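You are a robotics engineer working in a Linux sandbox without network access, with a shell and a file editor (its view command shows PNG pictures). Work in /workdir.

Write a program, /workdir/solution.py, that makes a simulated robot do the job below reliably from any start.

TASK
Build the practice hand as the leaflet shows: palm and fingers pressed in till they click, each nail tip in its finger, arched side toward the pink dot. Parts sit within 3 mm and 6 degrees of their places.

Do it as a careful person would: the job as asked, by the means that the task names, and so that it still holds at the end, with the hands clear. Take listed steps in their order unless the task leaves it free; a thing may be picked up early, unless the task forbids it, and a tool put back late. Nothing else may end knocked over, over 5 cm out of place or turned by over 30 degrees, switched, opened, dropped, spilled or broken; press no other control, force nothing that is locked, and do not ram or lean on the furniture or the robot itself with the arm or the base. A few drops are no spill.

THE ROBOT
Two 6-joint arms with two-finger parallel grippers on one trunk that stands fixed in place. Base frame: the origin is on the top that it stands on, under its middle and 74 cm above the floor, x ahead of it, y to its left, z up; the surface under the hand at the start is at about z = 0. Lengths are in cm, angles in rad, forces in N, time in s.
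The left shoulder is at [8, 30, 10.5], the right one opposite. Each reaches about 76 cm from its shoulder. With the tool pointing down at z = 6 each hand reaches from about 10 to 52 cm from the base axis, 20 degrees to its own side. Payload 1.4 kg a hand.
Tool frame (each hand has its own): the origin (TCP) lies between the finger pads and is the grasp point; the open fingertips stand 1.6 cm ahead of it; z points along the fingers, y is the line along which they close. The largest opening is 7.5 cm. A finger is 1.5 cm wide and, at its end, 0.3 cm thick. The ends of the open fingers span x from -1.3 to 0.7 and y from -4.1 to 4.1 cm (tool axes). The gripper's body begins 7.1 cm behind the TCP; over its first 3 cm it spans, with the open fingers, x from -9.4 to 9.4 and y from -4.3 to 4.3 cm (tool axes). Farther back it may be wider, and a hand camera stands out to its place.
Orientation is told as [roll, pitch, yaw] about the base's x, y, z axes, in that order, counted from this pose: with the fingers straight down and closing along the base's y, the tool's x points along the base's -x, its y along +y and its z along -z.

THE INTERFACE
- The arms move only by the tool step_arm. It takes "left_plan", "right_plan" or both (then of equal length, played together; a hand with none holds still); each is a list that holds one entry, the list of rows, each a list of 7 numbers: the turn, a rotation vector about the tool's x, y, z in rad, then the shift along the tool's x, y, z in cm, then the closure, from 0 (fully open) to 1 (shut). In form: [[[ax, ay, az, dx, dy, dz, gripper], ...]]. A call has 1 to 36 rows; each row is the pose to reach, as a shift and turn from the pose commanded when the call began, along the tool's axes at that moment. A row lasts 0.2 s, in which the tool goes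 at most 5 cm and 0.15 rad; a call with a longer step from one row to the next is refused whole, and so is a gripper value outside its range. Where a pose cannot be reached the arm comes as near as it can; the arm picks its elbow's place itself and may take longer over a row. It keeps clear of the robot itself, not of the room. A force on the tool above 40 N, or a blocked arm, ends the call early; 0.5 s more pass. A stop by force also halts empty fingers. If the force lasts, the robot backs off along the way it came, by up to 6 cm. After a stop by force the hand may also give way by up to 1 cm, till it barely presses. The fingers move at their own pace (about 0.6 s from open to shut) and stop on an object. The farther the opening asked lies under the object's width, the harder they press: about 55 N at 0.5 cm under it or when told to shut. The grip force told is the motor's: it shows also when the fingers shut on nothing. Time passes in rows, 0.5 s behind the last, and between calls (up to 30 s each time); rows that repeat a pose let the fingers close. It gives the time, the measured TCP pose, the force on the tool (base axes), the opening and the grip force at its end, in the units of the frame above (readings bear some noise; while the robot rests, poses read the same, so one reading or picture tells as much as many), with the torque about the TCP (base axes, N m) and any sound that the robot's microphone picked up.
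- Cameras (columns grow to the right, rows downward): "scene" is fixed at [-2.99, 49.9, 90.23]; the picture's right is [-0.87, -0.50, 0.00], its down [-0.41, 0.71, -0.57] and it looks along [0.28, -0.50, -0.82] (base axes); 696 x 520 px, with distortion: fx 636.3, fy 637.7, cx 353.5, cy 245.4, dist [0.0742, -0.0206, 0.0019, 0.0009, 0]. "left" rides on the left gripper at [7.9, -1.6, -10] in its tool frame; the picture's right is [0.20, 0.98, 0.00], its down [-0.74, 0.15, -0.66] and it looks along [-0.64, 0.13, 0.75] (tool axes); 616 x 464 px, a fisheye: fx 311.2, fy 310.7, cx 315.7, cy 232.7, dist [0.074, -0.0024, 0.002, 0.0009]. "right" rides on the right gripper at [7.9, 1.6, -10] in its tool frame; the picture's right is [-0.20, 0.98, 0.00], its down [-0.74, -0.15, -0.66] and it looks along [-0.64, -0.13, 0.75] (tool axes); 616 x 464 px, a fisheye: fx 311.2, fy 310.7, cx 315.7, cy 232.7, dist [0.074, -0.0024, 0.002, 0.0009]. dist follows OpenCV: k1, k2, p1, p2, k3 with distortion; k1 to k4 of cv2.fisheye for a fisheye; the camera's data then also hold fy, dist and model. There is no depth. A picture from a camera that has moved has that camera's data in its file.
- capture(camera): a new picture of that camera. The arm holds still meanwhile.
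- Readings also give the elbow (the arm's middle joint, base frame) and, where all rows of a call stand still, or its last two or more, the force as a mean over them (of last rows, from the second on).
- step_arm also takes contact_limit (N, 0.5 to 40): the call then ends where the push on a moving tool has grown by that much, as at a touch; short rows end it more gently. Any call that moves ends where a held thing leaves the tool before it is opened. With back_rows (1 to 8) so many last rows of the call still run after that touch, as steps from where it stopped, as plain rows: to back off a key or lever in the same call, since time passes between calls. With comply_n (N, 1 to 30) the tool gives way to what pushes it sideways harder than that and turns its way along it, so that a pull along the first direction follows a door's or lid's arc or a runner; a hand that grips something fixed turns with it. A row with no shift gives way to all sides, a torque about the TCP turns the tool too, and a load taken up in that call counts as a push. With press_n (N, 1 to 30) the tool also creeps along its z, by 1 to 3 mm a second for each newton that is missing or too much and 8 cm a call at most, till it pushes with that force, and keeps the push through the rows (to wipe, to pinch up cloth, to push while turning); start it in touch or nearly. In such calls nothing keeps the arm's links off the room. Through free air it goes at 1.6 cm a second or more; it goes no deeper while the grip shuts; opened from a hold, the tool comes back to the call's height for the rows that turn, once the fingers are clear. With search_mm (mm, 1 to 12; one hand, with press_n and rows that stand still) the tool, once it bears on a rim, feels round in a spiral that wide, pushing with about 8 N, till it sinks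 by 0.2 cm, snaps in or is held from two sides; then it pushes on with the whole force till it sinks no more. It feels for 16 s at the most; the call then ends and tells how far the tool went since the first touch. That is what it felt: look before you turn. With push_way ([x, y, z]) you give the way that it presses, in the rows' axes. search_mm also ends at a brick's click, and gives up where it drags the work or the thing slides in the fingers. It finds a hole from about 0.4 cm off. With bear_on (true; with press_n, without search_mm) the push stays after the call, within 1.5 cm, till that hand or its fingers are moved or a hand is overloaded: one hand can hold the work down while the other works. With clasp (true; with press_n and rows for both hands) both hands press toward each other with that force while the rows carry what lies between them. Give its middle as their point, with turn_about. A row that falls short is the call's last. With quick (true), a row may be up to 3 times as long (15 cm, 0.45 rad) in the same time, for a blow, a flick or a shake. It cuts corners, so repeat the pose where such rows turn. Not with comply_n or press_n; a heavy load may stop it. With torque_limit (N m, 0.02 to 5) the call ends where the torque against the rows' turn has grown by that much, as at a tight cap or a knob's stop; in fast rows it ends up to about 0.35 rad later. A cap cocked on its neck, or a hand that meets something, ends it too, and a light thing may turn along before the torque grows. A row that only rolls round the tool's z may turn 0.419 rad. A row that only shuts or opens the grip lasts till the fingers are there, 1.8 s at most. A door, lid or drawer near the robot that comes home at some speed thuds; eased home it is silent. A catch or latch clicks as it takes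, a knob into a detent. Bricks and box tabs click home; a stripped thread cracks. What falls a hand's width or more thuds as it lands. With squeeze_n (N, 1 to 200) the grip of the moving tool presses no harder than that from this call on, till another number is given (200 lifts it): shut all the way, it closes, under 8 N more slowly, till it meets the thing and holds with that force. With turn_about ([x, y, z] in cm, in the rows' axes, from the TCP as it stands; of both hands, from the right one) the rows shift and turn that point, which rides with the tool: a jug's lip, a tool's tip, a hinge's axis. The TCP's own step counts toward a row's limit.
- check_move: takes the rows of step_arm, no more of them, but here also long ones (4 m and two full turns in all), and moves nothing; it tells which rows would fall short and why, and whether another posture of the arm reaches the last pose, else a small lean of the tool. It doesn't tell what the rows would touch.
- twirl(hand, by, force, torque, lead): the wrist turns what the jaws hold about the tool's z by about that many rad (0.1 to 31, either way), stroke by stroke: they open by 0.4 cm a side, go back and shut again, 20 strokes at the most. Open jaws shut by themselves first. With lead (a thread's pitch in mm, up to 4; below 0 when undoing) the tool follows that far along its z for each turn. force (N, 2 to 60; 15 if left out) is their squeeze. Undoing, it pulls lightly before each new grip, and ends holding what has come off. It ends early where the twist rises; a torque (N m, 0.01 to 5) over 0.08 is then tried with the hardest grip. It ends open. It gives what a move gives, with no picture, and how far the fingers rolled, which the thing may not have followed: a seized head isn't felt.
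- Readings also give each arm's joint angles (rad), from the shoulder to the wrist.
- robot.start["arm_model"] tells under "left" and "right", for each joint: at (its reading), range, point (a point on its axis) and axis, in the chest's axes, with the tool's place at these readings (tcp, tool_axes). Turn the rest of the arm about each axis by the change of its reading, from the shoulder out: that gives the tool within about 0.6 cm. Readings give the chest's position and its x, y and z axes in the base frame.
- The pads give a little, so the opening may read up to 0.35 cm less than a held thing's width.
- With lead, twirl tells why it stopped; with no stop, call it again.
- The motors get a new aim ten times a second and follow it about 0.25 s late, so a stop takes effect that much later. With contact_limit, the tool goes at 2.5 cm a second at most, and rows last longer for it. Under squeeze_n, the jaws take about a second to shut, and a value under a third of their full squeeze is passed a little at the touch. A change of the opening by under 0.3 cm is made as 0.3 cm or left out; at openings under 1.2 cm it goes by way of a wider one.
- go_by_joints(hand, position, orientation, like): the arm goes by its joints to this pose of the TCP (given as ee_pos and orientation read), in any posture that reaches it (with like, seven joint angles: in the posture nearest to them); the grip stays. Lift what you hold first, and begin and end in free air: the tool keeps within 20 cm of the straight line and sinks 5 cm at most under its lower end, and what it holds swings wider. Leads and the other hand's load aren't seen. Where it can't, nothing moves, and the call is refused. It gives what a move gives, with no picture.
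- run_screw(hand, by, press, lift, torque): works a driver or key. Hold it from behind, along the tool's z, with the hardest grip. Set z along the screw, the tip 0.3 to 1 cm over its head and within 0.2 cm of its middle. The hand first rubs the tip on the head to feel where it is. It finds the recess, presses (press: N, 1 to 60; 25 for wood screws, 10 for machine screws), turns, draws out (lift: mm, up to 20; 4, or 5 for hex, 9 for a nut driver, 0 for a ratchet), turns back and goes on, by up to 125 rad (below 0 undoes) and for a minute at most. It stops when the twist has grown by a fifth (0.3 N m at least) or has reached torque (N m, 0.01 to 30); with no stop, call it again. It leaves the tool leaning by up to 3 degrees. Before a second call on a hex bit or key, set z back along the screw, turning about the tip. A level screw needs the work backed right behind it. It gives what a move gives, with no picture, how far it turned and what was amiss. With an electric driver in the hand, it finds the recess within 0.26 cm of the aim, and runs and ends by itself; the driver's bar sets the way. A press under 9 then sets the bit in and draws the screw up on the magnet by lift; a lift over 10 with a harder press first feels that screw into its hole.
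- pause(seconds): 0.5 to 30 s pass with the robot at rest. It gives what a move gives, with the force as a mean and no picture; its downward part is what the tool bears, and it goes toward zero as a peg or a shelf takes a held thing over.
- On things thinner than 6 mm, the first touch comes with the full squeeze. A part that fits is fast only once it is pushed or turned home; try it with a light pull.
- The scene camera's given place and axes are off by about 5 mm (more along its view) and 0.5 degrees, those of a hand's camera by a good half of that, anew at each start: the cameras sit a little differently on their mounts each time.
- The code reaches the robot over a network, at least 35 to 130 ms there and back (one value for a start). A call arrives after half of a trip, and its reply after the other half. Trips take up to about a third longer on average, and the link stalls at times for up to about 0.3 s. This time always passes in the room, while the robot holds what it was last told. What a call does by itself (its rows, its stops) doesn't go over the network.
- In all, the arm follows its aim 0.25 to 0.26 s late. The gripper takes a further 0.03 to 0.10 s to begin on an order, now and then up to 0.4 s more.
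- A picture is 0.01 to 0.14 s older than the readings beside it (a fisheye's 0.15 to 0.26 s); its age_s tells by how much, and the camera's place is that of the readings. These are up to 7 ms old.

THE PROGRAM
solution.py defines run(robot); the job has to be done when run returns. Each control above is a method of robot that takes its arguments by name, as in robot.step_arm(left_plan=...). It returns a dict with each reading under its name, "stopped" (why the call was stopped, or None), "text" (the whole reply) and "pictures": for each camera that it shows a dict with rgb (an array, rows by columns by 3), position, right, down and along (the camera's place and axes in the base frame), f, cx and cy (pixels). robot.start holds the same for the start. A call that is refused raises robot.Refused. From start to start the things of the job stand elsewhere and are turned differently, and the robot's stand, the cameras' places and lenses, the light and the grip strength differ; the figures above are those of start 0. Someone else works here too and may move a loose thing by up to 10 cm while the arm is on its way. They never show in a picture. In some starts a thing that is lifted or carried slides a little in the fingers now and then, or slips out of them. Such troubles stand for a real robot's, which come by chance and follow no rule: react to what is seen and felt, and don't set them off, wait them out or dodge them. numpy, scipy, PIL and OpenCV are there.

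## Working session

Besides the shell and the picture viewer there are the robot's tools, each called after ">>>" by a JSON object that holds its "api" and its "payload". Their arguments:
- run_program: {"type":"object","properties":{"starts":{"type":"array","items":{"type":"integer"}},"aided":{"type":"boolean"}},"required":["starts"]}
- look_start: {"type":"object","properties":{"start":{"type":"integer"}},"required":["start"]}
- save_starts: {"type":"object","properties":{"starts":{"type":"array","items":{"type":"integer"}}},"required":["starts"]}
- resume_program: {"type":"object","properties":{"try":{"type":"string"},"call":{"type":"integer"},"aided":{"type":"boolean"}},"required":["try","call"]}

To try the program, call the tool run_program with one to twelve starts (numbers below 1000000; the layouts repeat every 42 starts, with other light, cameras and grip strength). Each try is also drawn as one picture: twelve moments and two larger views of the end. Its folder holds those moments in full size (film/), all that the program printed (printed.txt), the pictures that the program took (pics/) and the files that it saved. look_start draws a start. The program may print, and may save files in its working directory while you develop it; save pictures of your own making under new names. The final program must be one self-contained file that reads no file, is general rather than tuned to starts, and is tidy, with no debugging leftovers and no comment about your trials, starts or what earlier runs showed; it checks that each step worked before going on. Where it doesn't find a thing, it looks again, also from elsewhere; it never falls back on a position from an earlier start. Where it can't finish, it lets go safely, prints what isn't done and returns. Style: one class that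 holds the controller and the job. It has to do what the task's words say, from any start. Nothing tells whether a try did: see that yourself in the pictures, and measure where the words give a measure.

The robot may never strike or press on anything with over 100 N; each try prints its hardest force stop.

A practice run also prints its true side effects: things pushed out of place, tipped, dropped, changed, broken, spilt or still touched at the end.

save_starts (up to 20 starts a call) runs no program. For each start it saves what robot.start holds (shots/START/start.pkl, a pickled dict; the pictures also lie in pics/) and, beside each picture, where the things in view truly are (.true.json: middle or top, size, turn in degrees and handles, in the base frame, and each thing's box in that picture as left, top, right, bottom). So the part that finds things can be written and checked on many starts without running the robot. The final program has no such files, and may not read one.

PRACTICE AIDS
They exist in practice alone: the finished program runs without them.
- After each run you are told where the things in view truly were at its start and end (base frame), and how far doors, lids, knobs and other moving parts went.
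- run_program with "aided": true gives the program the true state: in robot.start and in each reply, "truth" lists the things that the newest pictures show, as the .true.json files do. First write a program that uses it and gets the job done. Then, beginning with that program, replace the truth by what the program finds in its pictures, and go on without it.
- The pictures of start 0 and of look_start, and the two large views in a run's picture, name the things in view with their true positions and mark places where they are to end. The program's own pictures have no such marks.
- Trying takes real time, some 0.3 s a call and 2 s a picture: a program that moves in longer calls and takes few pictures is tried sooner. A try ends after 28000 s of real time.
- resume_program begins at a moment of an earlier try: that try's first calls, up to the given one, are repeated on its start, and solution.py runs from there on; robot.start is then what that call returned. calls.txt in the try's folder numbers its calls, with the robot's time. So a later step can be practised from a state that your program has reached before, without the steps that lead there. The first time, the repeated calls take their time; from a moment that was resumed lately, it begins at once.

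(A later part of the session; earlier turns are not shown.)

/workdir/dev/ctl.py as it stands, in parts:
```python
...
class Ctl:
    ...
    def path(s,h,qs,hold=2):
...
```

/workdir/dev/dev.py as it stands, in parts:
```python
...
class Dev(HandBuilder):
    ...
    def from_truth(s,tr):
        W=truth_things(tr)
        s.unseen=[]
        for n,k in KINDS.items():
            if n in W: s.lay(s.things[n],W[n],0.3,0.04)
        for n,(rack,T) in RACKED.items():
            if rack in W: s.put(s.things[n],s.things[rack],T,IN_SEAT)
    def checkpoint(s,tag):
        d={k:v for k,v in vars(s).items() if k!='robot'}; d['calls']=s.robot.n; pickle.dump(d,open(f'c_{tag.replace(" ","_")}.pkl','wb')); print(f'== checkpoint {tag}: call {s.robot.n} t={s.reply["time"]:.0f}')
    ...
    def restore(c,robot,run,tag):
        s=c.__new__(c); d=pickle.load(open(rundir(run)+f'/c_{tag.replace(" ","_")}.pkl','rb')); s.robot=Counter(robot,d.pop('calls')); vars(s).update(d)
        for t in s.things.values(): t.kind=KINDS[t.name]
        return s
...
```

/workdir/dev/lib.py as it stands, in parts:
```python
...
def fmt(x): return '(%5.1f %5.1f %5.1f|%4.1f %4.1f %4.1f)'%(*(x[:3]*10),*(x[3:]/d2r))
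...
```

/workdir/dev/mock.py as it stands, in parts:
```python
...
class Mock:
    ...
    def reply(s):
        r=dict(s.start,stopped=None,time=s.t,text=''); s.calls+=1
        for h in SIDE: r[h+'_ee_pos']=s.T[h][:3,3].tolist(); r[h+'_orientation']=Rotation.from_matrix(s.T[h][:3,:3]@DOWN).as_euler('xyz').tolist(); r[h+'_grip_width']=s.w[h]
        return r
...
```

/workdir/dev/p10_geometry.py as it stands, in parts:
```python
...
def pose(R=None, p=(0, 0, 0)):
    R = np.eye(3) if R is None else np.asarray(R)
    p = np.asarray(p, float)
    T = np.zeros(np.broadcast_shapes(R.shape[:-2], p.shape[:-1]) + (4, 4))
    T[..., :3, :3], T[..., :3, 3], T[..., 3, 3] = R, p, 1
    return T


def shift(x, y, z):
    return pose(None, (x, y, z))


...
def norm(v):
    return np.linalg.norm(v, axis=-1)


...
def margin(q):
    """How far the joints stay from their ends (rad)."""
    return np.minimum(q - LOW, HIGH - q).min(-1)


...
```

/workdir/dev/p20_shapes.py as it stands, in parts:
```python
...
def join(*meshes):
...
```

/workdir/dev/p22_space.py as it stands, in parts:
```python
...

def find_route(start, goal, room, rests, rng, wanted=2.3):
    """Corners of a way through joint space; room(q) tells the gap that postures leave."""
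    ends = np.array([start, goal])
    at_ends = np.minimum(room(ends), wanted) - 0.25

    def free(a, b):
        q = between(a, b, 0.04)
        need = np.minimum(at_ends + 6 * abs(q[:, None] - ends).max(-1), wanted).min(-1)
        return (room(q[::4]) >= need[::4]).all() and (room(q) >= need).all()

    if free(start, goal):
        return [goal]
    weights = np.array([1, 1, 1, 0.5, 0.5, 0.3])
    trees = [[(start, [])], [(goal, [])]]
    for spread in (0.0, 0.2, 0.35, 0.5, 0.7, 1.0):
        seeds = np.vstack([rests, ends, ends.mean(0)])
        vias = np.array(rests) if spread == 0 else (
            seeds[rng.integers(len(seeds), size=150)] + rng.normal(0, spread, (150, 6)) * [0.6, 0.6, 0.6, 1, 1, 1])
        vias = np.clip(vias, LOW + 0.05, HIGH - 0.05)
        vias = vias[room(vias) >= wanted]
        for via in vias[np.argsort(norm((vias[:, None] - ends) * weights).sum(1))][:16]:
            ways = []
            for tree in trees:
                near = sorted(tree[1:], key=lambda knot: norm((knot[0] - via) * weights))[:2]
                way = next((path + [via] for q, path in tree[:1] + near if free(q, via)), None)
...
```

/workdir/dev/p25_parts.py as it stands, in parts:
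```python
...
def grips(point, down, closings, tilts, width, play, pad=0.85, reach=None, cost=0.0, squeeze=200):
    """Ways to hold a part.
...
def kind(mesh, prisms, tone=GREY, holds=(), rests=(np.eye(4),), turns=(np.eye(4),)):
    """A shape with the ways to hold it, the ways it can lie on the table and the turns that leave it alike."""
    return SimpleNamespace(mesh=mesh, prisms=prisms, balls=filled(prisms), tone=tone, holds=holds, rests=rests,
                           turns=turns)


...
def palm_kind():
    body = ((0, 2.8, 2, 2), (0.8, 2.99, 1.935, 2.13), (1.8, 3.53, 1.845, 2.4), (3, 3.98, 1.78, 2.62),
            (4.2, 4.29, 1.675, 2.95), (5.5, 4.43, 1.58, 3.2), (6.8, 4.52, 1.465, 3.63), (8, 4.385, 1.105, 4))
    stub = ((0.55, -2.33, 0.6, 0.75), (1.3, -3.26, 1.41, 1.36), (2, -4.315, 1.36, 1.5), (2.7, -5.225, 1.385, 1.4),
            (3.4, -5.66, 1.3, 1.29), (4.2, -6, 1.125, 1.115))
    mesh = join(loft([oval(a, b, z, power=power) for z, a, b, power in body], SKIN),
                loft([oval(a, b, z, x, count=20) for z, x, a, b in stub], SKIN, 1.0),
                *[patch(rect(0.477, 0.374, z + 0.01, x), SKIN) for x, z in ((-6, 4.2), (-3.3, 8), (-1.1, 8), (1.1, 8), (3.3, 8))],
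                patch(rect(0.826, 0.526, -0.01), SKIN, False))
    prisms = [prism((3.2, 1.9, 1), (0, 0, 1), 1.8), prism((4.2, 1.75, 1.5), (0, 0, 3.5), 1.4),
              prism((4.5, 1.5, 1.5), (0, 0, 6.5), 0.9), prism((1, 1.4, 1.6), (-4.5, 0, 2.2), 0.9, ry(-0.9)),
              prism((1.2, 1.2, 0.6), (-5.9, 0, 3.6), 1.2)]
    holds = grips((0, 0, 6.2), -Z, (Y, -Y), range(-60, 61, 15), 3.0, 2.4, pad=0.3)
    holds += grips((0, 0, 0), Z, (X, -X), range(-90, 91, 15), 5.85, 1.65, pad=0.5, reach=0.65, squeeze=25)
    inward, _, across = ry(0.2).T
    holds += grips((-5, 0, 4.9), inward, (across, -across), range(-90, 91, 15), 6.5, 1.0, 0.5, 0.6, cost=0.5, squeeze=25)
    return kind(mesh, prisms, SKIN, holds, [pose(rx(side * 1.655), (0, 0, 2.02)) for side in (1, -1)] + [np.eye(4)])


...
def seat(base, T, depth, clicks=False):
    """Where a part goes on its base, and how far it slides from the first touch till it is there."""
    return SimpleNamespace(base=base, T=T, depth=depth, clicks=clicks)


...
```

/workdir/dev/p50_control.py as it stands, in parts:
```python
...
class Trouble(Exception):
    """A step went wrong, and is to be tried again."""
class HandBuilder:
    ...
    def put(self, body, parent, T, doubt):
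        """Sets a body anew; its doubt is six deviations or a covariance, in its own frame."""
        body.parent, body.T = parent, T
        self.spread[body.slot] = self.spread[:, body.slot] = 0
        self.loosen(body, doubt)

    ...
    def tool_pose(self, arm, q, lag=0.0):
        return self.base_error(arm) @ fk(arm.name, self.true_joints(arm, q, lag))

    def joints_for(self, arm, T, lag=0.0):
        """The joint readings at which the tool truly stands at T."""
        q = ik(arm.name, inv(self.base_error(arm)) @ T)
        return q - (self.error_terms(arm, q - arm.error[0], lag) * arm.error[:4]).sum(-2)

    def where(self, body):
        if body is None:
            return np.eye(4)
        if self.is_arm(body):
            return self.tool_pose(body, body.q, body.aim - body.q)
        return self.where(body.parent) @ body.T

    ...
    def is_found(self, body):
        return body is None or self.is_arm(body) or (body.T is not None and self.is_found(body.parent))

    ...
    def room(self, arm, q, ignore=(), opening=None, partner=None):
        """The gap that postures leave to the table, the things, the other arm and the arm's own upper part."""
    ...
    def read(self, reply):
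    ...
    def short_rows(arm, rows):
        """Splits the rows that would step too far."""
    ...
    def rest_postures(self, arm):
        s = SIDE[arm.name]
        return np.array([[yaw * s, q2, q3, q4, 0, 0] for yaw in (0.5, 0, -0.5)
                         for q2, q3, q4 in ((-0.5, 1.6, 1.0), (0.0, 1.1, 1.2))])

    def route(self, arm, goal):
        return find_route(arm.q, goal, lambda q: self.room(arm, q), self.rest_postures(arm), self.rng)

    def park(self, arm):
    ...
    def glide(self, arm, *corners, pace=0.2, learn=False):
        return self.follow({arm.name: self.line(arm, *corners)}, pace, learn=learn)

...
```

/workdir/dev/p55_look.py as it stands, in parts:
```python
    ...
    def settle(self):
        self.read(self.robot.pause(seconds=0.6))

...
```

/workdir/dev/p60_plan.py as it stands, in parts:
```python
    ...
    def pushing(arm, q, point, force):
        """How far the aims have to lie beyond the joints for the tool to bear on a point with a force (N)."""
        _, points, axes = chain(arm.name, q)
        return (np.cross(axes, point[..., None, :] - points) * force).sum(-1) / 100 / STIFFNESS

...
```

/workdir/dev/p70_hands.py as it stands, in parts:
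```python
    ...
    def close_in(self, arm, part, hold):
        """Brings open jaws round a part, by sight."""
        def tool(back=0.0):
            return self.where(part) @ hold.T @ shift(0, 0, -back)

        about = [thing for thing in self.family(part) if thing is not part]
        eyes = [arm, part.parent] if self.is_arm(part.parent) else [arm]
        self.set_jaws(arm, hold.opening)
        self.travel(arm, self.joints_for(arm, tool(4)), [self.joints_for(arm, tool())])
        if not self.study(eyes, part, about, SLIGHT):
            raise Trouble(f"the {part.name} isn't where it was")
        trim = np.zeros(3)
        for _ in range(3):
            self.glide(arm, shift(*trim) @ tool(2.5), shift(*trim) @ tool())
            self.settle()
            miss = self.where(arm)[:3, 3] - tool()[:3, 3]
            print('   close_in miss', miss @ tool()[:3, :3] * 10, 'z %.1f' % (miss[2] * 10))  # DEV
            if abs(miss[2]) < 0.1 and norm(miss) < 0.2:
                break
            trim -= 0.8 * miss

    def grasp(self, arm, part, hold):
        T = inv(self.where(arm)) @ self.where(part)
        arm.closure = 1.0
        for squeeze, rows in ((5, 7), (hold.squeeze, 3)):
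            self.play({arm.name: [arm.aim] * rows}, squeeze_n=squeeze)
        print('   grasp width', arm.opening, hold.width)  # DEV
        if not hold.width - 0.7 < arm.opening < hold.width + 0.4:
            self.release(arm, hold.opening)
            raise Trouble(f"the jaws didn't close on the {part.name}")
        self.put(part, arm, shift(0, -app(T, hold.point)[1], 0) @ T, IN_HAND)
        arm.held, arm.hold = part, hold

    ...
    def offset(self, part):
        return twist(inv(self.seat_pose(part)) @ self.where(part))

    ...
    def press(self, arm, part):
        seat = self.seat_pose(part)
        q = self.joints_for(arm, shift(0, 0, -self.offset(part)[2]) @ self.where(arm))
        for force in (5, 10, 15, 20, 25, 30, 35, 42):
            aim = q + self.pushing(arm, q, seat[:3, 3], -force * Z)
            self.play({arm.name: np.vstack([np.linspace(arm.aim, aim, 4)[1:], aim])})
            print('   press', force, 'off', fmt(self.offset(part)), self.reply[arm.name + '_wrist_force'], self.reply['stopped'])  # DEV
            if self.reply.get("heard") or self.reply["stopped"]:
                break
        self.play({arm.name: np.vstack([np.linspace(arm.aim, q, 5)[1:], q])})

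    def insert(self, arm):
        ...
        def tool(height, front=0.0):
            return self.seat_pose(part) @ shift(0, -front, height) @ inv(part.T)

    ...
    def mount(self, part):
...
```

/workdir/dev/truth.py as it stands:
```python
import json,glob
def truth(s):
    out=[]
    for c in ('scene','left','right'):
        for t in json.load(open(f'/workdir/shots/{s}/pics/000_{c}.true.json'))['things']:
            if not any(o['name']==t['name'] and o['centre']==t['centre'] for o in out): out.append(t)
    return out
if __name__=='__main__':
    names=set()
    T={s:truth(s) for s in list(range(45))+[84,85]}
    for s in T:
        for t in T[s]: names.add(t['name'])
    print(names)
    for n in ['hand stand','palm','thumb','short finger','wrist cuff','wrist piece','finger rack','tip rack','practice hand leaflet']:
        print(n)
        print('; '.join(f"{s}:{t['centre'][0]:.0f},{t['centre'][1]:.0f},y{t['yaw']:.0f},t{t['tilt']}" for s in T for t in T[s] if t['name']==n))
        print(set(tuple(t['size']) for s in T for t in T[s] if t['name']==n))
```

```bash
cd /workdir; python - <<'E'
p='dev/p25_parts.py'; s=open(p).read()
a=s.index("    holds += grips((0, 0, 0), Z, (X, -X)"); b=s.index("    return kind(mesh, prisms, SKIN, holds, [pose(rx(side * 1.655)")
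s=s[:a]+"""    inward, _, across = ry(0.2).T
    holds += grips((-5, 0, 4.9), inward, (across, -across), range(-90, 91, 10), 6.55, 1.0, 0.75, 0.7, squeeze=35)
"""+s[b:]
open(p,'w').write(s)
p='dev/p70_hands.py'; s=open(p).read()
a=s.index("        trim = np.zeros(3)\n"); b=s.index("    def grasp")
s=s[:a]+"""        trim = np.zeros(3)
        for back in (2.2, 0, 0, 0, 0):
            self.glide(arm, tool(back + 1.8) @ shift(*trim), tool(back) @ shift(*trim))
            self.settle()
            miss = app(inv(tool(back)), self.where(arm)[:3, 3])
            print('   close_in miss', back, miss * 10)  # DEV
            if back == 0 and abs(miss @ tool()[2, :3]) < 0.1 and norm(miss) < 0.22:
                return
            trim -= 0.7 * miss * (1 if miss[2] > -0.7 else np.array([1, 1, 0]))
        if norm(miss) > 0.35:
            self.glide(arm, tool(4))
            raise Trouble(f"the jaws don't get round the {part.name}")

"""+s[b:]
open(p,'w').write(s)
E
cat > solution.py <<'E'
import sys; sys.path.insert(0,'/workdir/dev')
from dev import *
def run(robot):
    s=Dev.restore(robot,'016_start27','wrist piece')
    for n in ('palm','index finger','middle finger','ring finger'):
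        s.mount(s.things[n]); s.checkpoint(n)
E
```

```text
(no output)
```

>>> {"api": "resume_program", "payload": {"try": "016_start27", "call": 132, "aided": true}}

```text
start 27: the program crashed; ended at 296 s after 22 calls; force stops 0; side effects: ph palm is still touched; picture: runs/020_start27/film.png
truly, at the start (base frame, cm): wrist cuff middle [37.2, 24.9, 0.5], turned 23.0 degrees; wrist piece middle [17.1, 27.8, 1.5], turned 66.0 degrees; yellow nail tip middle [23.0, -8.4, 2.2], turned -83.0 degrees; purple nail tip middle [24.7, -21.9, 2.2], turned -83.0 degrees; teal nail tip middle [23.5, -11.8, 2.2], turned -83.0 degrees; blue nail tip middle [24.3, -18.5, 2.2], turned -83.0 degrees; red nail tip middle [23.9, -15.2, 2.2], turned -83.0 degrees; palm middle [15.6, 10.0, 1.7], turned -34.0 degrees; long finger middle [39.2, -25.8, 5.3], turned -94.0 degrees; medium finger middle [40.0, -13.2, 4.8], turned -94.0 degrees; medium finger middle [39.4, -21.6, 4.8], turned -94.0 degrees; short finger middle [30.9, -17.5, 0.9], turned -147.0 degrees; thumb middle [35.0, -2.9, 0.9], turned -103.0 degrees; finger rack middle [39.7, -17.4, 0.9], turned -94.0 degrees; practice hand leaflet middle [62.6, -23.4, 13.3], turned -85.0 degrees; hand stand middle [31.0, 10.0, 3.8], turned -90.0 degrees
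truly, at the end (base frame, cm): wrist cuff middle [31.0, 10.0, 1.9], turned -90.0 degrees; wrist piece middle [31.0, 10.0, 3.9], turned 90.0 degrees; yellow nail tip middle [23.0, -8.4, 2.2], turned -83.0 degrees; teal nail tip middle [23.5, -11.8, 2.2], turned -83.0 degrees; blue nail tip middle [24.3, -18.5, 2.2], turned -83.0 degrees; red nail tip middle [23.9, -15.2, 2.2], turned -83.0 degrees; palm middle [30.9, -2.6, 19.4], turned -161.0 degrees; long finger middle [39.2, -25.8, 5.3], turned -94.0 degrees; medium finger middle [40.0, -13.2, 4.8], turned -94.0 degrees; short finger middle [30.9, -17.5, 0.9], turned -147.0 degrees; thumb middle [35.0, -2.9, 0.9], turned -103.0 degrees; hand stand middle [31.0, 10.0, 3.8], turned -90.0 degrees; tip rack middle [23.9, -15.2, 0.7], turned -83.0 degrees; finger rack middle [39.7, -17.4, 0.9], turned -94.0 degrees; practice hand leaflet middle [62.6, -23.4, 13.3], turned -85.0 degrees
      search 25 palm+2.5/80,2.5/81
      look 26 palm q0.80 try0 strain 2 l:palm82/306
pick palm right 3.3 tool z [ 0. -1. -0.] y [0.199 0.    0.98 ]
      look 27 palm q0.81 try0 strain 6 r:palm83/256
   close_in miss 2.2 [-1.519 -1.032 -1.683]
   close_in miss 0 [-0.441  0.15  -0.008]
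   grasp width 6.51 6.55
      look 28 palm q0.79 try0 strain 4 r:palm80/276
Traceback (most recent call last):
  File "solution.py", line 6, in run
    s.mount(s.things[n]); s.checkpoint(n)
    ~~~~~~~^^^^^^^^^^^^^
  File "all", line 1793, in mount
    self.hand_over(arm)
    ~~~~~~~~~~~~~~^^^^^
  File "all", line 1685, in hand_over
    self.close_in(taker, part, plan.taken)
    ~~~~~~~~~~~~~^^^^^^^^^^^^^^^^^^^^^^^^^
  File "all", line 1635, in close_in
    self.travel(arm, self.joints_for(arm, tool(4)), [self.joints_for(arm, tool())])
    ~~~~~~~~~~~^^^^^^^^^^^^^^^^^^^^^^^^^^^^^^^^^^^^^^^^^^^^^^^^^^^^^^^^^^^^^^^^^^^^
  File "all", line 1223, in travel
    raise Trouble(f"no free way for the {arm.name} arm")
lib.Trouble: no free way for the left arm
```

```bash
cd /workdir; cat runs/020_start27/printed.txt | cut -c1-170
```

```text
      search 25 palm+2.5/80,2.5/81
      look 26 palm q0.80 try0 strain 2 l:palm82/306
pick palm right 3.3 tool z [ 0. -1. -0.] y [0.199 0.    0.98 ]
      look 27 palm q0.81 try0 strain 6 r:palm83/256
   close_in miss 2.2 [-1.519 -1.032 -1.683]
   close_in miss 0 [-0.441  0.15  -0.008]
   grasp width 6.51 6.55
      look 28 palm q0.79 try0 strain 4 r:palm80/276
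Traceback (most recent call last):
  File "solution.py", line 6, in run
    s.mount(s.things[n]); s.checkpoint(n)
    ~~~~~~~^^^^^^^^^^^^^
  File "all", line 1793, in mount
    self.hand_over(arm)
    ~~~~~~~~~~~~~~^^^^^
  File "all", line 1685, in hand_over
    self.close_in(taker, part, plan.taken)
    ~~~~~~~~~~~~~^^^^^^^^^^^^^^^^^^^^^^^^^
  File "all", line 1635, in close_in
    self.travel(arm, self.joints_for(arm, tool(4)), [self.joints_for(arm, tool())])
    ~~~~~~~~~~~^^^^^^^^^^^^^^^^^^^^^^^^^^^^^^^^^^^^^^^^^^^^^^^^^^^^^^^^^^^^^^^^^^^^
  File "all", line 1223, in travel
    raise Trouble(f"no free way for the {arm.name} arm")
lib.Trouble: no free way for the left arm
```

```bash
cd /workdir/dev; cat mock.py t_plan.py; cat truth.py; python -c "
from dev import *
import json
print([k for k in truth(27)[0]]); print([t for t in truth(27) if t['name'] in('palm','thumb','hand stand')])"
```

```text
from lib import *
import runpy
class Mock:
    class Refused(Exception): pass
    def __init__(s,n):
        s.start=pickle.load(open(f'/workdir/shots/{n}/start.pkl','rb')); s.t=0; s.w={h:7.5 for h in SIDE}; s.calls=0
        s.T={h:pose(Rotation.from_euler('xyz',s.start[h+'_orientation']).as_matrix()@DOWN,s.start[h+'_ee_pos']) for h in SIDE}
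    def reply(s):
        r=dict(s.start,stopped=None,time=s.t,text=''); s.calls+=1
        for h in SIDE: r[h+'_ee_pos']=s.T[h][:3,3].tolist(); r[h+'_orientation']=Rotation.from_matrix(s.T[h][:3,:3]@DOWN).as_euler('xyz').tolist(); r[h+'_grip_width']=s.w[h]
        return r
    def step_arm(s,**k):
        for h in SIDE:
            if h+'_plan' in k:
                R=np.array(k[h+'_plan'][0]); assert 1<=len(R)<=36 and 0<=R[:,6].min() and R[:,6].max()<=1; T=np.concatenate([[np.eye(4)],pose(rexp(R[:,:3]),R[:,3:6])]); d=twist(inv(T[:-1])@T[1:])
                assert norm(d[:,:3]).max()<5 and norm(d[:,3:]).max()<0.15,d
                assert margin(ik(h,s.T[h]@T)).min()>-0.035,ik(h,s.T[h]@T)
                s.T[h]=s.T[h]@T[-1]; s.w[h]=7.5*(1-R[-1,6]); n=len(R)
        s.t+=0.2*n+0.5; return s.reply()
    def go_by_joints(s,hand,position,orientation): s.T[hand]=pose(Rotation.from_euler('xyz',orientation).as_matrix()@DOWN,position); s.t+=1; return s.reply()
    def pause(s,seconds): s.t+=seconds; return s.reply()
    def capture(s,camera): return s.start
if __name__=='__main__':
    n=int(sys.argv[1]); os.makedirs(f'/tmp/m_start{n}',exist_ok=True); os.chdir(f'/tmp/m_start{n}'); m=Mock(n); t=time.time(); runpy.run_path('/workdir/solution.py')['run'](m); print('sim',m.t,'calls',m.calls,'cpu',time.time()-t)
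from dev import *
from mock import Mock
for n in map(int,sys.argv[1:]):
    s=Dev(Mock(n)); s.from_truth(truth(n))
    if not s.is_found(s.things['stand']): continue
    for a in s.arms.values(): a.q=a.aim=s.rest_postures(a)[0]
    out=[]
    for step in STEPS:
        left=[s.things[k] for k in step]
        while left:
            t=time.time(); C=[s.choose_pick(p) for p in left if s.is_found(p)]
            if C:
                c=min(C,key=lambda c:c.cost); p=c.part
                if c.hold is None: out.append(f'{p.name[:4]}:NONE')
                else:
                    d=s.place_costs(c.arm,p,[c.hold]).min()
                    out.append(f"{p.name[:4]}:{c.arm.name[0]}{'' if d<c.cost else 'H'}{c.cost:.1f}/{np.arccos(-c.hold.T[2,2])/d2r:.0f}"+(f'({time.time()-t:.0f}s)' if time.time()-t>3 else ''))
            else: p=left[0]
            left=[x for x in left if x is not p]; s.put(p,s.things[SEATS[p.name].base],SEATS[p.name].T,IN_SEAT)
    print(n,' '.join(out))
import json,glob
def truth(s):
    out=[]
    for c in ('scene','left','right'):
        for t in json.load(open(f'/workdir/shots/{s}/pics/000_{c}.true.json'))['things']:
            if not any(o['name']==t['name'] and o['centre']==t['centre'] for o in out): out.append(t)
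    return out
if __name__=='__main__':
    names=set()
    T={s:truth(s) for s in list(range(45))+[84,85]}
    for s in T:
        for t in T[s]: names.add(t['name'])
    print(names)
    for n in ['hand stand','palm','thumb','short finger','wrist cuff','wrist piece','finger rack','tip rack','practice hand leaflet']:
        print(n)
        print('; '.join(f"{s}:{t['centre'][0]:.0f},{t['centre'][1]:.0f},y{t['yaw']:.0f},t{t['tilt']}" for s in T for t in T[s] if t['name']==n))
        print(set(tuple(t['size']) for s in T for t in T[s] if t['name']==n))
['name', 'centre', 'size', 'yaw', 'tilt', 'foot_top_z', 'box']
[{'name': 'palm', 'centre': [15.6, 10.0, 1.7], 'size': [11.6, 4.0, 8.0], 'yaw': -34.0, 'tilt': 94, 'foot_top_z': [-0.6, 4.0], 'box': [188, 249, 256, 305]}, {'name': 'thumb', 'centre': [35.0, -2.9, 0.9], 'size': [2.9, 1.8, 6.8], 'yaw': -103.0, 'tilt': 86, 'foot_top_z': [-0.5, 2.3], 'box': [317, 213, 348, 236]}, {'name': 'hand stand', 'centre': [31.0, 10.0, 3.8], 'size': [12.4, 12.4, 7.5], 'yaw': -90.0, 'tilt': 0, 'foot_top_z': [0.0, 7.5], 'box': [231, 180, 296, 243]}]
```

```bash
cd /workdir/dev; python - <<'E'
p='p50_control.py'; s=open(p).read()
s=s.replace("""        return find_route(arm.q, goal, lambda q: self.room(arm, q), self.rest_postures(arm), self.rng)
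""","""        ends = self.tool_pose(arm, np.array([arm.q, goal]))
        exits = self.joints_for(arm, np.vstack([shift(0, 0, up) @ ends @ shift(0, 0, -back)
                                                for up, back in ((0, 4), (0, 8), (4, 0), (8, 0), (5, 5))]))
        vias = np.vstack([exits[margin(exits) > 0.05], self.rest_postures(arm)])
        return find_route(arm.q, goal, lambda q: self.room(arm, q), vias, self.rng)
""")
open(p,'w').write(s)
p='p22_space.py'; s=open(p).read()
s=s.replace("def find_route(start, goal, room, rests, rng, wanted=2.3):","def find_route(start, goal, room, likely, rng, wanted=2.3):")
s=s.replace("seeds = np.vstack([rests, ends, ends.mean(0)])","seeds = np.vstack([likely, ends, ends.mean(0)])").replace("vias = np.array(rests) if spread == 0","vias = likely if spread == 0")
open(p,'w').write(s)
E
cat > blind.py <<'E'
from dev import *
from mock import Mock
import io,contextlib
class Blind(Dev):
    "perfect arms and eyes: tests planning only"
    def setup(s,n):
        s.from_truth(truth(n)); s.t=0; s.worst=(9,''); s.notes=[]
        for a in s.arms.values(): a.q=a.aim=s.rest_postures(a)[0]; a.synced=True; a.lag*=0; a.error*=0
        for t in s.things.values(): t.sure=True
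    def play(s,aims,**o):
        for h,rows in aims.items():
            a=s.arms[h]; rows=s.short_rows(a,rows); a.q=a.aim=rows[-1]; s.t+=0.2*len(rows)+.5
            if margin(rows).min()<-0.01 and 'squeeze_n' not in o and not getattr(s,'pressing',0): s.notes.append('LIMIT%.2f'%margin(rows).min())
            a.opening=FULL_OPENING*(1-a.closure) if a.closure<1 else s.width
        return True
    def follow(s,ways,pace=1.0,hold=2,learn=True): return super().follow(ways,pace,hold,False)
    def grasp(s,arm,part,hold): s.width=hold.width if arm.held is None else arm.opening; return super().grasp(arm,part,hold)
    def settle(s): s.t+=.6
    def capture(s,n): s.t+=2; return None
    def recognise(s,*a,**k): return True
    def locate(s,p): pass
    def press(s,*a): pass
    def watch(s,arm,*a,**k):
        r=super().watch(arm,*a,**k)
        if not r: s.notes.append('noeye')
        return r
    def hand_over(s,g): s.notes.append('H'); return super().hand_over(g)
if __name__=='__main__':
  for n in map(int,sys.argv[1:]):
    s=Blind(Mock(n)); s.setup(n); out=[]; t0=time.time()
    for step in STEPS[:5]:
        for name in step:
            p=s.things[name]; s.notes=[]
            try:
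                if not s.is_found(p): s.notes.append('?'); raise Trouble('')
                with contextlib.redirect_stdout(io.StringIO()): s.mount(p)
            except Exception as e:
                s.notes.append(repr(e)[:60]); s.put(p,s.things[SEATS[name].base],SEATS[name].T,IN_SEAT)
                for a in s.arms.values(): a.q=a.aim=s.rest_postures(a)[0]; a.held=None
            out.append(name[:4]+':'+','.join(s.notes))
    print(n,' '.join(out),'sim %.0f cpu %.0f'%(s.t,time.time()-t0),flush=True)
E
timeout 550 python blind.py 27 0 1 2
```

```text
27 cuff:noeye wris: palm:H inde: midd: ring: thum:H shor:H sim 680 cpu 7
0 cuff:noeye wris:noeye palm:H,Trouble('no free way for the right arm') inde: midd: ring: thum:H shor:H sim 596 cpu 8
1 cuff:noeye wris:noeye palm:AttributeError("'NoneType' object has no attribute 'name'") inde: midd: ring: thum:H shor:H sim 560 cpu 6
2 cuff:ValueError('matmul: Input operand 1 does not have enough dim wris:ValueError('matmul: Input operand 1 does not have enough dim palm:ValueError('matmul: Input operand 1 does not have enough dim inde:ValueError('matmul: Input operand 1 does not have enough dim midd:ValueError('matmul: Input operand 1 does not have enough dim ring:ValueError('matmul: Input operand 1 does not have enough dim thum:ValueError('matmul: Input operand 1 does not have enough dim shor:ValueError('matmul: Input operand 1 does not have enough dim sim 0 cpu 0
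```

>>> {"api": "resume_program", "payload": {"try": "016_start27", "call": 132, "aided": true}}

```text
start 27: the program ran to its end; ended at 618 s after 215 calls; force stops 0; side effects: none; picture: runs/021_start27/film.png
truly, at the start (base frame, cm): wrist cuff middle [37.2, 24.9, 0.5], turned 23.0 degrees; wrist piece middle [17.1, 27.8, 1.5], turned 66.0 degrees; yellow nail tip middle [23.0, -8.4, 2.2], turned -83.0 degrees; purple nail tip middle [24.7, -21.9, 2.2], turned -83.0 degrees; teal nail tip middle [23.5, -11.8, 2.2], turned -83.0 degrees; blue nail tip middle [24.3, -18.5, 2.2], turned -83.0 degrees; red nail tip middle [23.9, -15.2, 2.2], turned -83.0 degrees; palm middle [15.6, 10.0, 1.7], turned -34.0 degrees; long finger middle [39.2, -25.8, 5.3], turned -94.0 degrees; medium finger middle [40.0, -13.2, 4.8], turned -94.0 degrees; medium finger middle [39.4, -21.6, 4.8], turned -94.0 degrees; short finger middle [30.9, -17.5, 0.9], turned -147.0 degrees; thumb middle [35.0, -2.9, 0.9], turned -103.0 degrees; finger rack middle [39.7, -17.4, 0.9], turned -94.0 degrees; practice hand leaflet middle [62.6, -23.4, 13.3], turned -85.0 degrees; hand stand middle [31.0, 10.0, 3.8], turned -90.0 degrees
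truly, at the end (base frame, cm): wrist cuff middle [31.0, 10.0, 1.9], turned -90.0 degrees; wrist piece middle [31.0, 10.0, 3.9], turned 90.0 degrees; purple nail tip middle [24.7, -21.9, 2.2], turned -83.0 degrees; teal nail tip middle [23.5, -11.8, 2.2], turned -83.0 degrees; palm middle [31.0, 11.3, 9.4], turned -90.0 degrees; long finger middle [31.0, 11.1, 16.9], turned -90.0 degrees; medium finger middle [31.0, 13.3, 16.4], turned -87.0 degrees; medium finger middle [31.0, 8.9, 16.4], turned -89.0 degrees; short finger middle [30.9, -17.5, 0.9], turned -147.0 degrees; thumb middle [35.0, -2.9, 0.9], turned -103.0 degrees; hand stand middle [31.0, 10.0, 3.8], turned -90.0 degrees; tip rack middle [23.9, -15.2, 0.7], turned -83.0 degrees; finger rack middle [39.7, -17.4, 0.9], turned -94.0 degrees
e measured one'}
   press 25 off ( -0.2  -0.8  -0.6|-0.1  0.3  0.1) [0.2, 0.3, -0.4] stopped in row 4 (right hand): the arm was blocked; the commanded pose is now the measured one
      look 52 middle q0.75 try1 strain 38 r:palm77/182 r:inde74/69 r:midd74/183 l:stan82/133 l:cuff77/82 l:wris71/88 l:palm71/173 l:inde81/229 l:midd78/214
   released (  0.2  -0.3   0.6| 0.0 -0.1  0.6)
== checkpoint middle finger: call 301 t=539
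pick ring finger right 0.7 tool z [-0.483  0.129 -0.866] y [-0.259 -0.966  0.   ]
      look 53 ring f q0.69 try0 strain 3 r:fing84/342 r:ring71/166
   close_in miss 2.2 [ 1.582 -1.379 -1.298]
   close_in miss 0 [ 0.787 -0.976  2.207]
   close_in miss 0 [-0.596  0.39   0.169]
   grasp width 1.67 1.8
      look 54 ring f q0.70 try0 strain 2 r:ring72/193
      look 55 ring f q0.76 try0 strain 20 r:stan82/38 r:palm74/229 r:midd76/50 r:ring75/190 l:stan77/166 l:cuff71/96 l:wris80/72 l:palm73/267 l:inde74/109 l:midd69/233 l:ring80/168
      look 56 ring f q0.70 try0 strain 13 r:stan84/53 r:palm70/230 r:inde76/36 r:midd67/76 r:ring72/187 l:stan76/166 l:cuff75/96 l:wris80/69 l:palm70/248 l:inde73/113 l:midd70/231 l:ring73/65
   peck 0 miss (  0.5   0.3  -4.8|-0.4 -0.6  0.0) off (  0.2  -0.4  -1.5|-0.3 -0.3  0.4)
      look 57 ring f q0.71 try0 strain 6 r:stan84/53 r:palm70/229 r:inde80/36 r:midd67/79 r:ring72/184 l:stan77/166 l:cuff70/96 l:wris80/70 l:palm71/249 l:inde74/114 l:midd71/232 l:ring73/57
   peck 1 miss ( -0.0  -0.2   3.2|-0.1  0.2  0.1) off ( -0.2  -0.3  -3.3|-0.2  0.2  0.3)
      look 58 ring f q0.70 try0 strain 6 r:stan84/55 r:wris79/20 r:palm69/229 r:inde75/33 r:midd69/78 r:ring72/178 l:stan77/166 l:cuff71/96 l:wris78/72 l:palm72/240 l:inde73/116 l:midd69/233 l:ring74/54
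   down (  0.5  -0.5   3.6|-0.0  0.3  0.1)
   press 5 off (  0.8  -0.5   2.6| 0.1  0.5  0.2) [2.5, 3.3, 8.4] None
   press 10 off (  1.1  -1.4   1.5| 0.1  0.2  0.4) [1.4, 2.6, 12.3] None
   press 15 off (  1.9  -3.1   0.7|-0.1 -0.0  0.5) [0.0, 1.7, 15.1] None
      ! 341 step_arm None {'heard': 'snap'}
   press 20 off (  2.7  -3.1  -0.3|-0.1 -0.1  0.6) [-1.2, -1.2, 17.3] None
      ! 342 step_arm None {'heard': 'pop'}
      ! 343 step_arm None {'heard': 'snap'}
      look 59 ring f q0.70 try0 strain 14 r:stan82/59 r:cuff82/28 r:wris77/36 r:palm69/217 r:inde72/44 r:midd68/119 r:ring74/170 l:stan76/167 l:cuff71/96 l:wris78/71 l:palm72/239 l:inde74/119 l:midd68/232 l:ring69/171
   released (  0.5  -0.4   0.4| 0.2  0.0  0.4)
== checkpoint ring finger: call 347 t=617
```

```bash
cd /workdir; cat runs/021_start27/printed.txt | cut -c1-170
```

```text
      search 25 palm+2.5/80,2.5/80
      look 26 palm q0.80 try0 strain 2 l:palm82/303
pick palm right 3.3 tool z [ 0. -1. -0.] y [0.199 0.    0.98 ]
      look 27 palm q0.81 try0 strain 6 r:palm83/257
   close_in miss 2.2 [-2.214 -0.345 -0.06 ]
   close_in miss 0 [-0.462 -0.831 -1.192]
   close_in miss 0 [0.075 0.093 0.649]
   grasp width 6.54 6.55
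      look 28 palm q0.79 try0 strain 1 r:palm81/267
      look 29 palm q0.75 try0 strain 4 l:palm75/334 r:palm77/269
   close_in miss 2.2 [ 0.437  0.992 -2.056]
   close_in miss 0 [ 0.695  0.34  -0.971]
   close_in miss 0 [-1.514  0.629 -0.642]
   grasp width 3.16 3.0
      look 30 palm q0.76 try0 strain 5 l:palm75/362 r:palm79/243
      look 31 palm q0.73 try0 strain 12 l:stan85/134 l:palm73/362 r:stan83/174 r:cuff70/101 r:wris79/109 r:palm74/139
      look 32 palm q0.73 try0 strain 6 l:stan84/144 l:cuff60/47 l:wris71/36 l:palm72/362 r:stan82/182 r:cuff71/103 r:wris78/128 r:palm78/147
   peck 0 miss ( -0.0  -0.6  -0.8|-0.3  0.2 -0.1) off ( -0.2  -0.2   2.5|-0.2  0.1 -0.1)
      look 33 palm q0.74 try0 strain 7 l:stan83/148 l:cuff61/48 l:wris71/34 l:palm73/362 r:stan81/180 r:cuff72/102 r:wris76/113 r:palm78/144
   peck 1 miss (  1.0  -1.0   5.7| 0.1 -0.3  0.3) off (  0.4  -1.1  -0.9| 0.0 -0.2  0.4)
      look 34 palm q0.74 try0 strain 12 l:stan83/154 l:cuff61/43 l:wris67/35 l:palm73/362 r:stan83/177 r:cuff71/103 r:wris73/109 r:palm78/157
   peck 2 miss ( -0.4  -0.1  -1.8|-0.3 -0.1 -0.1) off ( -0.3  -0.1  -8.5|-0.3 -0.1 -0.1)
      look 35 palm q0.71 try0 strain 14 l:stan81/166 l:cuff60/42 l:wris72/31 l:palm72/362 r:stan82/169 r:cuff70/103 r:wris78/91 r:palm72/178
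   down ( -0.3   0.2   1.4| 0.1 -0.1  0.5)
   press 5 off ( -0.1   0.2   1.5| 0.2 -0.1  0.4) [1.7, -1.7, 6.6] None
   press 10 off ( -0.4   0.3   1.3| 0.1 -0.0  0.5) [0.5, 0.2, 8.2] None
   press 15 off ( -0.8   0.8   1.0| 0.2 -0.1  0.6) [1.7, -1.3, 16.0] None
   press 20 off ( -0.9   0.2   0.8| 0.1 -0.0  0.6) [1.0, -0.7, 20.1] None
      ! 200 step_arm None {'heard': 'snap'}
   press 25 off ( -1.9  -1.4  -1.7|-0.2  0.2  0.5) [-0.1, 0.0, 22.6] None
      look 36 palm q0.72 try0 strain 6 l:stan83/152 l:cuff68/34 l:palm74/380 r:stan83/169 r:cuff68/102 r:wris77/89 r:palm71/181
   released ( -0.7  -0.0   0.4| 0.0 -0.1  0.6)
== checkpoint palm: call 206 t=378
      look 37 finger q0.81 try0 strain 11 r:fing83/287 r:inde77/174 r:ring71/29
      look 38 index  q0.74 try0 strain 4 r:fing83/287 r:inde77/170 r:ring71/29
pick index finger left 0.6 tool z [ 0.354  0.354 -0.866] y [-0.707  0.707  0.   ]
      look 39 index  q0.70 try0 strain 10 l:fing85/367 l:inde72/170 l:midd76/118 l:ring74/132
   close_in miss 2.2 [-2.444 -1.309 -4.378]
   close_in miss 0 [ 0.361 -1.764 -1.838]
   close_in miss 0 [-0.343 -0.317  0.318]
   grasp width 1.67 1.8
      look 40 index  q0.75 try0 strain 10 l:inde77/221
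      look 41 index  q0.77 try0 strain 9 l:stan77/20 l:palm76/318 l:inde77/228 r:stan83/125 r:cuff73/59 r:wris76/51 r:palm74/212 r:inde80/132
      look 42 index  q0.76 try0 strain 4 l:stan76/23 l:palm75/326 l:inde76/229 r:stan83/125 r:cuff70/59 r:wris74/51 r:palm73/198 r:inde79/125
   peck 0 miss ( -0.4   0.0  -1.1|-0.3  0.2 -0.1) off ( -0.3   0.4   1.8|-0.3  0.2  0.2)
      look 43 index  q0.75 try1 strain 10 l:stan78/25 l:palm76/339 l:inde76/227 r:stan83/125 r:cuff73/59 r:wris76/50 r:palm74/198 r:inde78/121
   peck 1 miss ( -0.6  -1.7   6.0| 0.3 -0.2 -0.1) off (  1.5   0.3  -0.2| 2.5 -2.8 -0.2)
      look 44 index  q0.74 try0 strain 5 l:stan80/35 l:cuff76/26 l:wris73/40 l:palm74/350 l:inde73/212 r:stan83/125 r:cuff73/60 r:wris76/50 r:palm74/195 r:inde79/103
   peck 2 miss (  0.5   0.5  -1.2|-0.3  0.3 -0.3) off (  0.2   0.2  -7.7|-0.3  0.3 -0.6)
      look 45 index  q0.73 try0 strain 8 l:stan79/37 l:cuff76/27 l:wris77/45 l:palm74/339 l:inde72/211 r:stan83/125 r:cuff75/59 r:wris79/50 r:palm74/184 r:inde81/98
   down ( -0.0  -0.1   1.4| 0.3 -0.1  0.3)
   press 5 off ( -0.4   0.4   1.3| 0.5 -0.3  0.4) [-1.8, 0.6, 4.6] None
   press 10 off ( -1.0   0.9   1.1| 0.5 -0.2  0.5) [-1.0, 1.4, 9.0] None
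   press 15 off ( -1.2   0.2   0.6| 0.3 -0.1  0.5) [-0.8, 0.3, 13.4] None
   press 20 off ( -1.6  -0.6  -1.0|-0.0  0.2  0.4) [0.4, 0.0, 18.6] None
      ! 254 step_arm None {'heard': 'snap'}
   press 25 off ( -3.0  -1.7  -5.7|-0.8  0.8  0.6) [0.1, -1.1, 20.7] None
      look 46 index  q0.73 try0 strain 6 l:stan81/33 l:cuff77/24 l:wris73/32 l:palm75/315 l:inde73/175 r:stan83/126 r:cuff74/59 r:wris78/50 r:palm74/176 r:inde76/198
   released ( -0.4  -0.2   0.3| 0.2 -0.0  2.1)
== checkpoint index finger: call 260 t=469
pick middle finger right 0.9 tool z [-0.683  0.183 -0.707] y [-0.259 -0.966  0.   ]
      look 47 middle q0.73 try0 strain 23 r:fing84/252 r:midd75/181 r:ring72/94
   close_in miss 2.2 [ 3.794 -1.718 -0.326]
   close_in miss 0 [-0.351 -0.946 -0.53 ]
   grasp width 1.71 1.8
      look 48 middle q0.77 try0 strain 0 r:midd79/216
      look 49 middle q0.77 try0 strain 25 r:palm82/91 r:inde77/68 r:midd77/213 l:stan80/130 l:cuff75/80 l:wris73/85 l:palm72/197 l:inde81/221 l:midd80/169
      look 50 middle q0.75 try0 strain 20 r:palm72/169 r:inde77/58 r:midd76/198 l:stan79/132 l:cuff80/82 l:wris73/87 l:palm72/186 l:inde80/227 l:midd76/144
   peck 0 miss (  0.0   1.2  -8.2|-0.6 -0.8 -0.0) off ( -0.6   0.3  -5.3|-0.8 -0.8  0.4)
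      look 51 middle q0.76 try0 strain 12 r:palm75/176 r:inde81/57 r:midd78/192 l:stan79/132 l:cuff78/82 l:wris73/88 l:palm73/173 l:inde81/228 l:midd77/129
   down ( -0.4  -0.0   1.6|-0.1  0.4 -0.0)
   press 5 off ( -0.3   0.5   1.7|-0.0  0.5  0.1) [1.5, 2.8, 5.5] None
   press 10 off ( -0.5  -1.1   1.4|-0.0  0.4  0.2) [1.6, 1.9, 12.1] None
   press 15 off (  0.9  -2.1   0.7|-0.3  0.2  0.3) [0.5, 0.8, 16.0] None
   press 20 off (  1.8  -3.9  -2.0|-0.5 -0.2  0.4) [0.7, 0.1, 18.5] None
      ! 294 step_arm stopped in row 4 (right hand): the arm was blocked; the commanded pose is now the measured one {'heard': 'snap', 'stopped in row 4 (right hand)': 'th
   press 25 off ( -0.2  -0.8  -0.6|-0.1  0.3  0.1) [0.2, 0.3, -0.4] stopped in row 4 (right hand): the arm was blocked; the commanded pose is now the measured one
      look 52 middle q0.75 try1 strain 38 r:palm77/182 r:inde74/69 r:midd74/183 l:stan82/133 l:cuff77/82 l:wris71/88 l:palm71/173 l:inde81/229 l:midd78/214
   released (  0.2  -0.3   0.6| 0.0 -0.1  0.6)
== checkpoint middle finger: call 301 t=539
pick ring finger right 0.7 tool z [-0.483  0.129 -0.866] y [-0.259 -0.966  0.   ]
      look 53 ring f q0.69 try0 strain 3 r:fing84/342 r:ring71/166
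   close_in miss 2.2 [ 1.582 -1.379 -1.298]
   close_in miss 0 [ 0.787 -0.976  2.207]
   close_in miss 0 [-0.596  0.39   0.169]
   grasp width 1.67 1.8
      look 54 ring f q0.70 try0 strain 2 r:ring72/193
      look 55 ring f q0.76 try0 strain 20 r:stan82/38 r:palm74/229 r:midd76/50 r:ring75/190 l:stan77/166 l:cuff71/96 l:wris80/72 l:palm73/267 l:inde74/109 l:midd69/233 l:
      look 56 ring f q0.70 try0 strain 13 r:stan84/53 r:palm70/230 r:inde76/36 r:midd67/76 r:ring72/187 l:stan76/166 l:cuff75/96 l:wris80/69 l:palm70/248 l:inde73/113 l:m
   peck 0 miss (  0.5   0.3  -4.8|-0.4 -0.6  0.0) off (  0.2  -0.4  -1.5|-0.3 -0.3  0.4)
      look 57 ring f q0.71 try0 strain 6 r:stan84/53 r:palm70/229 r:inde80/36 r:midd67/79 r:ring72/184 l:stan77/166 l:cuff70/96 l:wris80/70 l:palm71/249 l:inde74/114 l:mi
   peck 1 miss ( -0.0  -0.2   3.2|-0.1  0.2  0.1) off ( -0.2  -0.3  -3.3|-0.2  0.2  0.3)
      look 58 ring f q0.70 try0 strain 6 r:stan84/55 r:wris79/20 r:palm69/229 r:inde75/33 r:midd69/78 r:ring72/178 l:stan77/166 l:cuff71/96 l:wris78/72 l:palm72/240 l:ind
   down (  0.5  -0.5   3.6|-0.0  0.3  0.1)
   press 5 off (  0.8  -0.5   2.6| 0.1  0.5  0.2) [2.5, 3.3, 8.4] None
   press 10 off (  1.1  -1.4   1.5| 0.1  0.2  0.4) [1.4, 2.6, 12.3] None
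   press 15 off (  1.9  -3.1   0.7|-0.1 -0.0  0.5) [0.0, 1.7, 15.1] None
      ! 341 step_arm None {'heard': 'snap'}
   press 20 off (  2.7  -3.1  -0.3|-0.1 -0.1  0.6) [-1.2, -1.2, 17.3] None
      ! 342 step_arm None {'heard': 'pop'}
      ! 343 step_arm None {'heard': 'snap'}
      look 59 ring f q0.70 try0 strain 14 r:stan82/59 r:cuff82/28 r:wris77/36 r:palm69/217 r:inde72/44 r:midd68/119 r:ring74/170 l:stan76/167 l:cuff71/96 l:wris78/71 l:pa
   released (  0.5  -0.4   0.4| 0.2  0.0  0.4)
== checkpoint ring finger: call 347 t=617
```

```bash
cd /workdir; head -2 runs/021_start27/calls.txt; tail -2 runs/021_start27/calls.txt; python - <<'E'
p='dev/p70_hands.py'; s=open(p).read()
s=s.replace("""        self.play({arm.name: np.vstack([np.linspace(arm.aim, q, 5)[1:], q])})
""","""        aim = arm.q + self.pushing(arm, arm.q, seat[:3, 3], -2 * Z)
        self.play({arm.name: np.vstack([np.linspace(arm.aim, aim, 5)[1:], aim])})
        print('   eased', fmt(self.offset(part)), self.reply[arm.name + '_wrist_force'])  # DEV
""")
open(p,'w').write(s)
E
cat > solution.py <<'E'
import sys; sys.path.insert(0,'/workdir/dev')
from dev import *
def run(robot):
    s=Dev.restore(robot,'021_start27','ring finger')
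    for n in ('thumb','short finger'):
        s.mount(s.things[n]); s.checkpoint(n)
E
```

```text
1 1.3 s go_by_joints
2 2.1 s go_by_joints
346 617.5 s capture
347 617.6 s capture
```

>>> {"api": "resume_program", "payload": {"try": "021_start27", "call": 347, "aided": true}}

```text
start 27: the program ran to its end; ended at 879 s after 149 calls; force stops 0; side effects: none; picture: runs/022_start27/film.png
truly, at the start (base frame, cm): wrist cuff middle [37.2, 24.9, 0.5], turned 23.0 degrees; wrist piece middle [17.1, 27.8, 1.5], turned 66.0 degrees; yellow nail tip middle [23.0, -8.4, 2.2], turned -83.0 degrees; purple nail tip middle [24.7, -21.9, 2.2], turned -83.0 degrees; teal nail tip middle [23.5, -11.8, 2.2], turned -83.0 degrees; blue nail tip middle [24.3, -18.5, 2.2], turned -83.0 degrees; red nail tip middle [23.9, -15.2, 2.2], turned -83.0 degrees; palm middle [15.6, 10.0, 1.7], turned -34.0 degrees; long finger middle [39.2, -25.8, 5.3], turned -94.0 degrees; medium finger middle [40.0, -13.2, 4.8], turned -94.0 degrees; medium finger middle [39.4, -21.6, 4.8], turned -94.0 degrees; short finger middle [30.9, -17.5, 0.9], turned -147.0 degrees; thumb middle [35.0, -2.9, 0.9], turned -103.0 degrees; finger rack middle [39.7, -17.4, 0.9], turned -94.0 degrees; practice hand leaflet middle [62.6, -23.4, 13.3], turned -85.0 degrees; hand stand middle [31.0, 10.0, 3.8], turned -90.0 degrees
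truly, at the end (base frame, cm): wrist cuff middle [31.0, 10.0, 1.9], turned -90.0 degrees; wrist piece middle [31.0, 10.0, 3.9], turned 90.0 degrees; yellow nail tip middle [23.0, -8.4, 2.2], turned -83.0 degrees; purple nail tip middle [24.7, -21.9, 2.2], turned -83.0 degrees; teal nail tip middle [23.5, -11.8, 2.2], turned -83.0 degrees; blue nail tip middle [24.3, -18.5, 2.2], turned -83.0 degrees; red nail tip middle [23.9, -15.2, 2.2], turned -83.0 degrees; palm middle [31.0, 11.3, 9.4], turned -90.0 degrees; long finger middle [31.0, 11.1, 16.9], turned -90.0 degrees; medium finger middle [31.0, 13.3, 16.4], turned -87.0 degrees; medium finger middle [31.0, 8.9, 16.5], turned -91.0 degrees; short finger middle [31.0, 6.7, 15.6], turned -90.0 degrees; thumb middle [30.9, 16.5, 11.8], turned -88.0 degrees; hand stand middle [31.0, 10.0, 3.8], turned -90.0 degrees; tip rack middle [23.9, -15.2, 0.7], turned -83.0 degrees; finger rack middle [39.6, -17.4, 0.9], turned -95.0 degrees
look 77 short  q0.78 try0 strain 18 l:shor80/117 r:shor78/246
   close_in miss 2.2 [ 0.405  1.665 -2.138]
   close_in miss 0 [ 0.656  0.364 -0.179]
   grasp width 1.71 1.8
      look 78 short  q0.78 try0 strain 2 l:shor78/163 r:shor84/71
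      look 79 short  q0.77 try0 strain 27 l:palm81/62 l:inde74/221 l:midd66/199 l:ring36/104 l:shor77/147 r:stan82/89 r:cuff80/58 r:wris78/54 r:palm76/137 r:inde74/65 r:midd76/224 r:ring28/248 r:shor82/111
      look 80 short  q0.75 try0 strain 23 l:stan83/28 l:palm80/68 l:inde64/277 l:midd73/184 l:ring42/45 l:shor69/43 r:stan82/89 r:cuff82/57 r:wris77/53 r:palm76/134 r:inde74/65 r:midd75/217 r:ring38/197 r:shor83/89
   peck 0 miss ( -2.0   1.1   2.3| 0.0 -0.1  0.9) off ( -1.7   1.3   4.6| 0.0 -0.1  0.9)
      look 81 short  q0.78 try0 strain 18 l:stan80/25 l:palm80/65 l:inde66/297 l:midd72/191 l:ring36/54 r:stan81/89 r:cuff81/57 r:wris77/55 r:palm74/125 r:inde76/68 r:midd76/219 r:ring41/191 r:shor84/82
   peck 1 miss (  1.7   0.9   6.5| 0.5 -0.8  0.0) off (  1.3   1.1  -0.3| 0.7 -0.8  0.4)
      look 82 short  q0.76 try0 strain 26 l:stan82/29 l:palm82/76 l:inde66/294 l:midd62/213 l:ring43/67 l:shor72/52 r:stan82/89 r:cuff83/57 r:wris76/54 r:palm74/126 r:inde75/73 r:midd79/195 r:ring58/157 r:shor84/86
   peck 2 miss ( -2.1  -1.2   6.5| 0.7 -0.6  0.4) off ( -2.1  -1.1   0.3| 0.8 -0.6  0.6)
      look 83 short  q0.73 try0 strain 26 l:stan82/34 l:palm80/73 l:inde68/325 l:midd72/176 l:ring63/21 r:stan82/88 r:cuff83/56 r:wris76/55 r:palm75/115 r:inde79/70 r:midd79/192 r:ring61/147 r:shor80/66
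   peck 3 miss (  0.3  -0.3   0.4|-0.3 -0.0  0.1) off (  0.4  -0.4  -6.0|-0.2 -0.2  0.0)
      look 84 short  q0.73 try0 strain 24 l:stan83/34 l:palm82/85 l:inde68/348 l:midd75/171 l:ring68/20 r:stan82/88 r:cuff82/56 r:wris76/54 r:palm74/106 r:inde78/74 r:midd79/174 r:ring64/118 r:shor81/54
   down (  0.4   0.2   1.6| 0.3 -0.6  0.1)
   press 5 off ( -0.2   0.9   1.5| 0.5 -0.6  0.1) [2.3, -2.6, 6.0] None
   press 10 off ( -0.7   0.7   0.8| 0.4 -0.4  0.1) [0.7, -1.5, 8.1] None
      ! 490 step_arm None {'heard': 'snap'}
   press 15 off ( -1.6  -0.1   0.1| 0.3 -0.3  0.1) [2.0, -3.9, 15.3] None
   eased ( -0.4   0.5   0.4| 0.3 -0.7  0.0) [0.7, -2.0, 0.5]
      look 85 short  q0.71 try1 strain 42 l:stan84/37 l:palm84/93 l:inde68/229 l:midd69/138 l:ring56/19 r:stan82/89 r:cuff81/57 r:wris77/55 r:palm74/108 r:inde76/76 r:midd80/163 r:ring64/183 r:shor73/207
   released (  0.2   0.1   0.3|-0.8 -0.1 -1.7)
== checkpoint short finger: call 496 t=879
```

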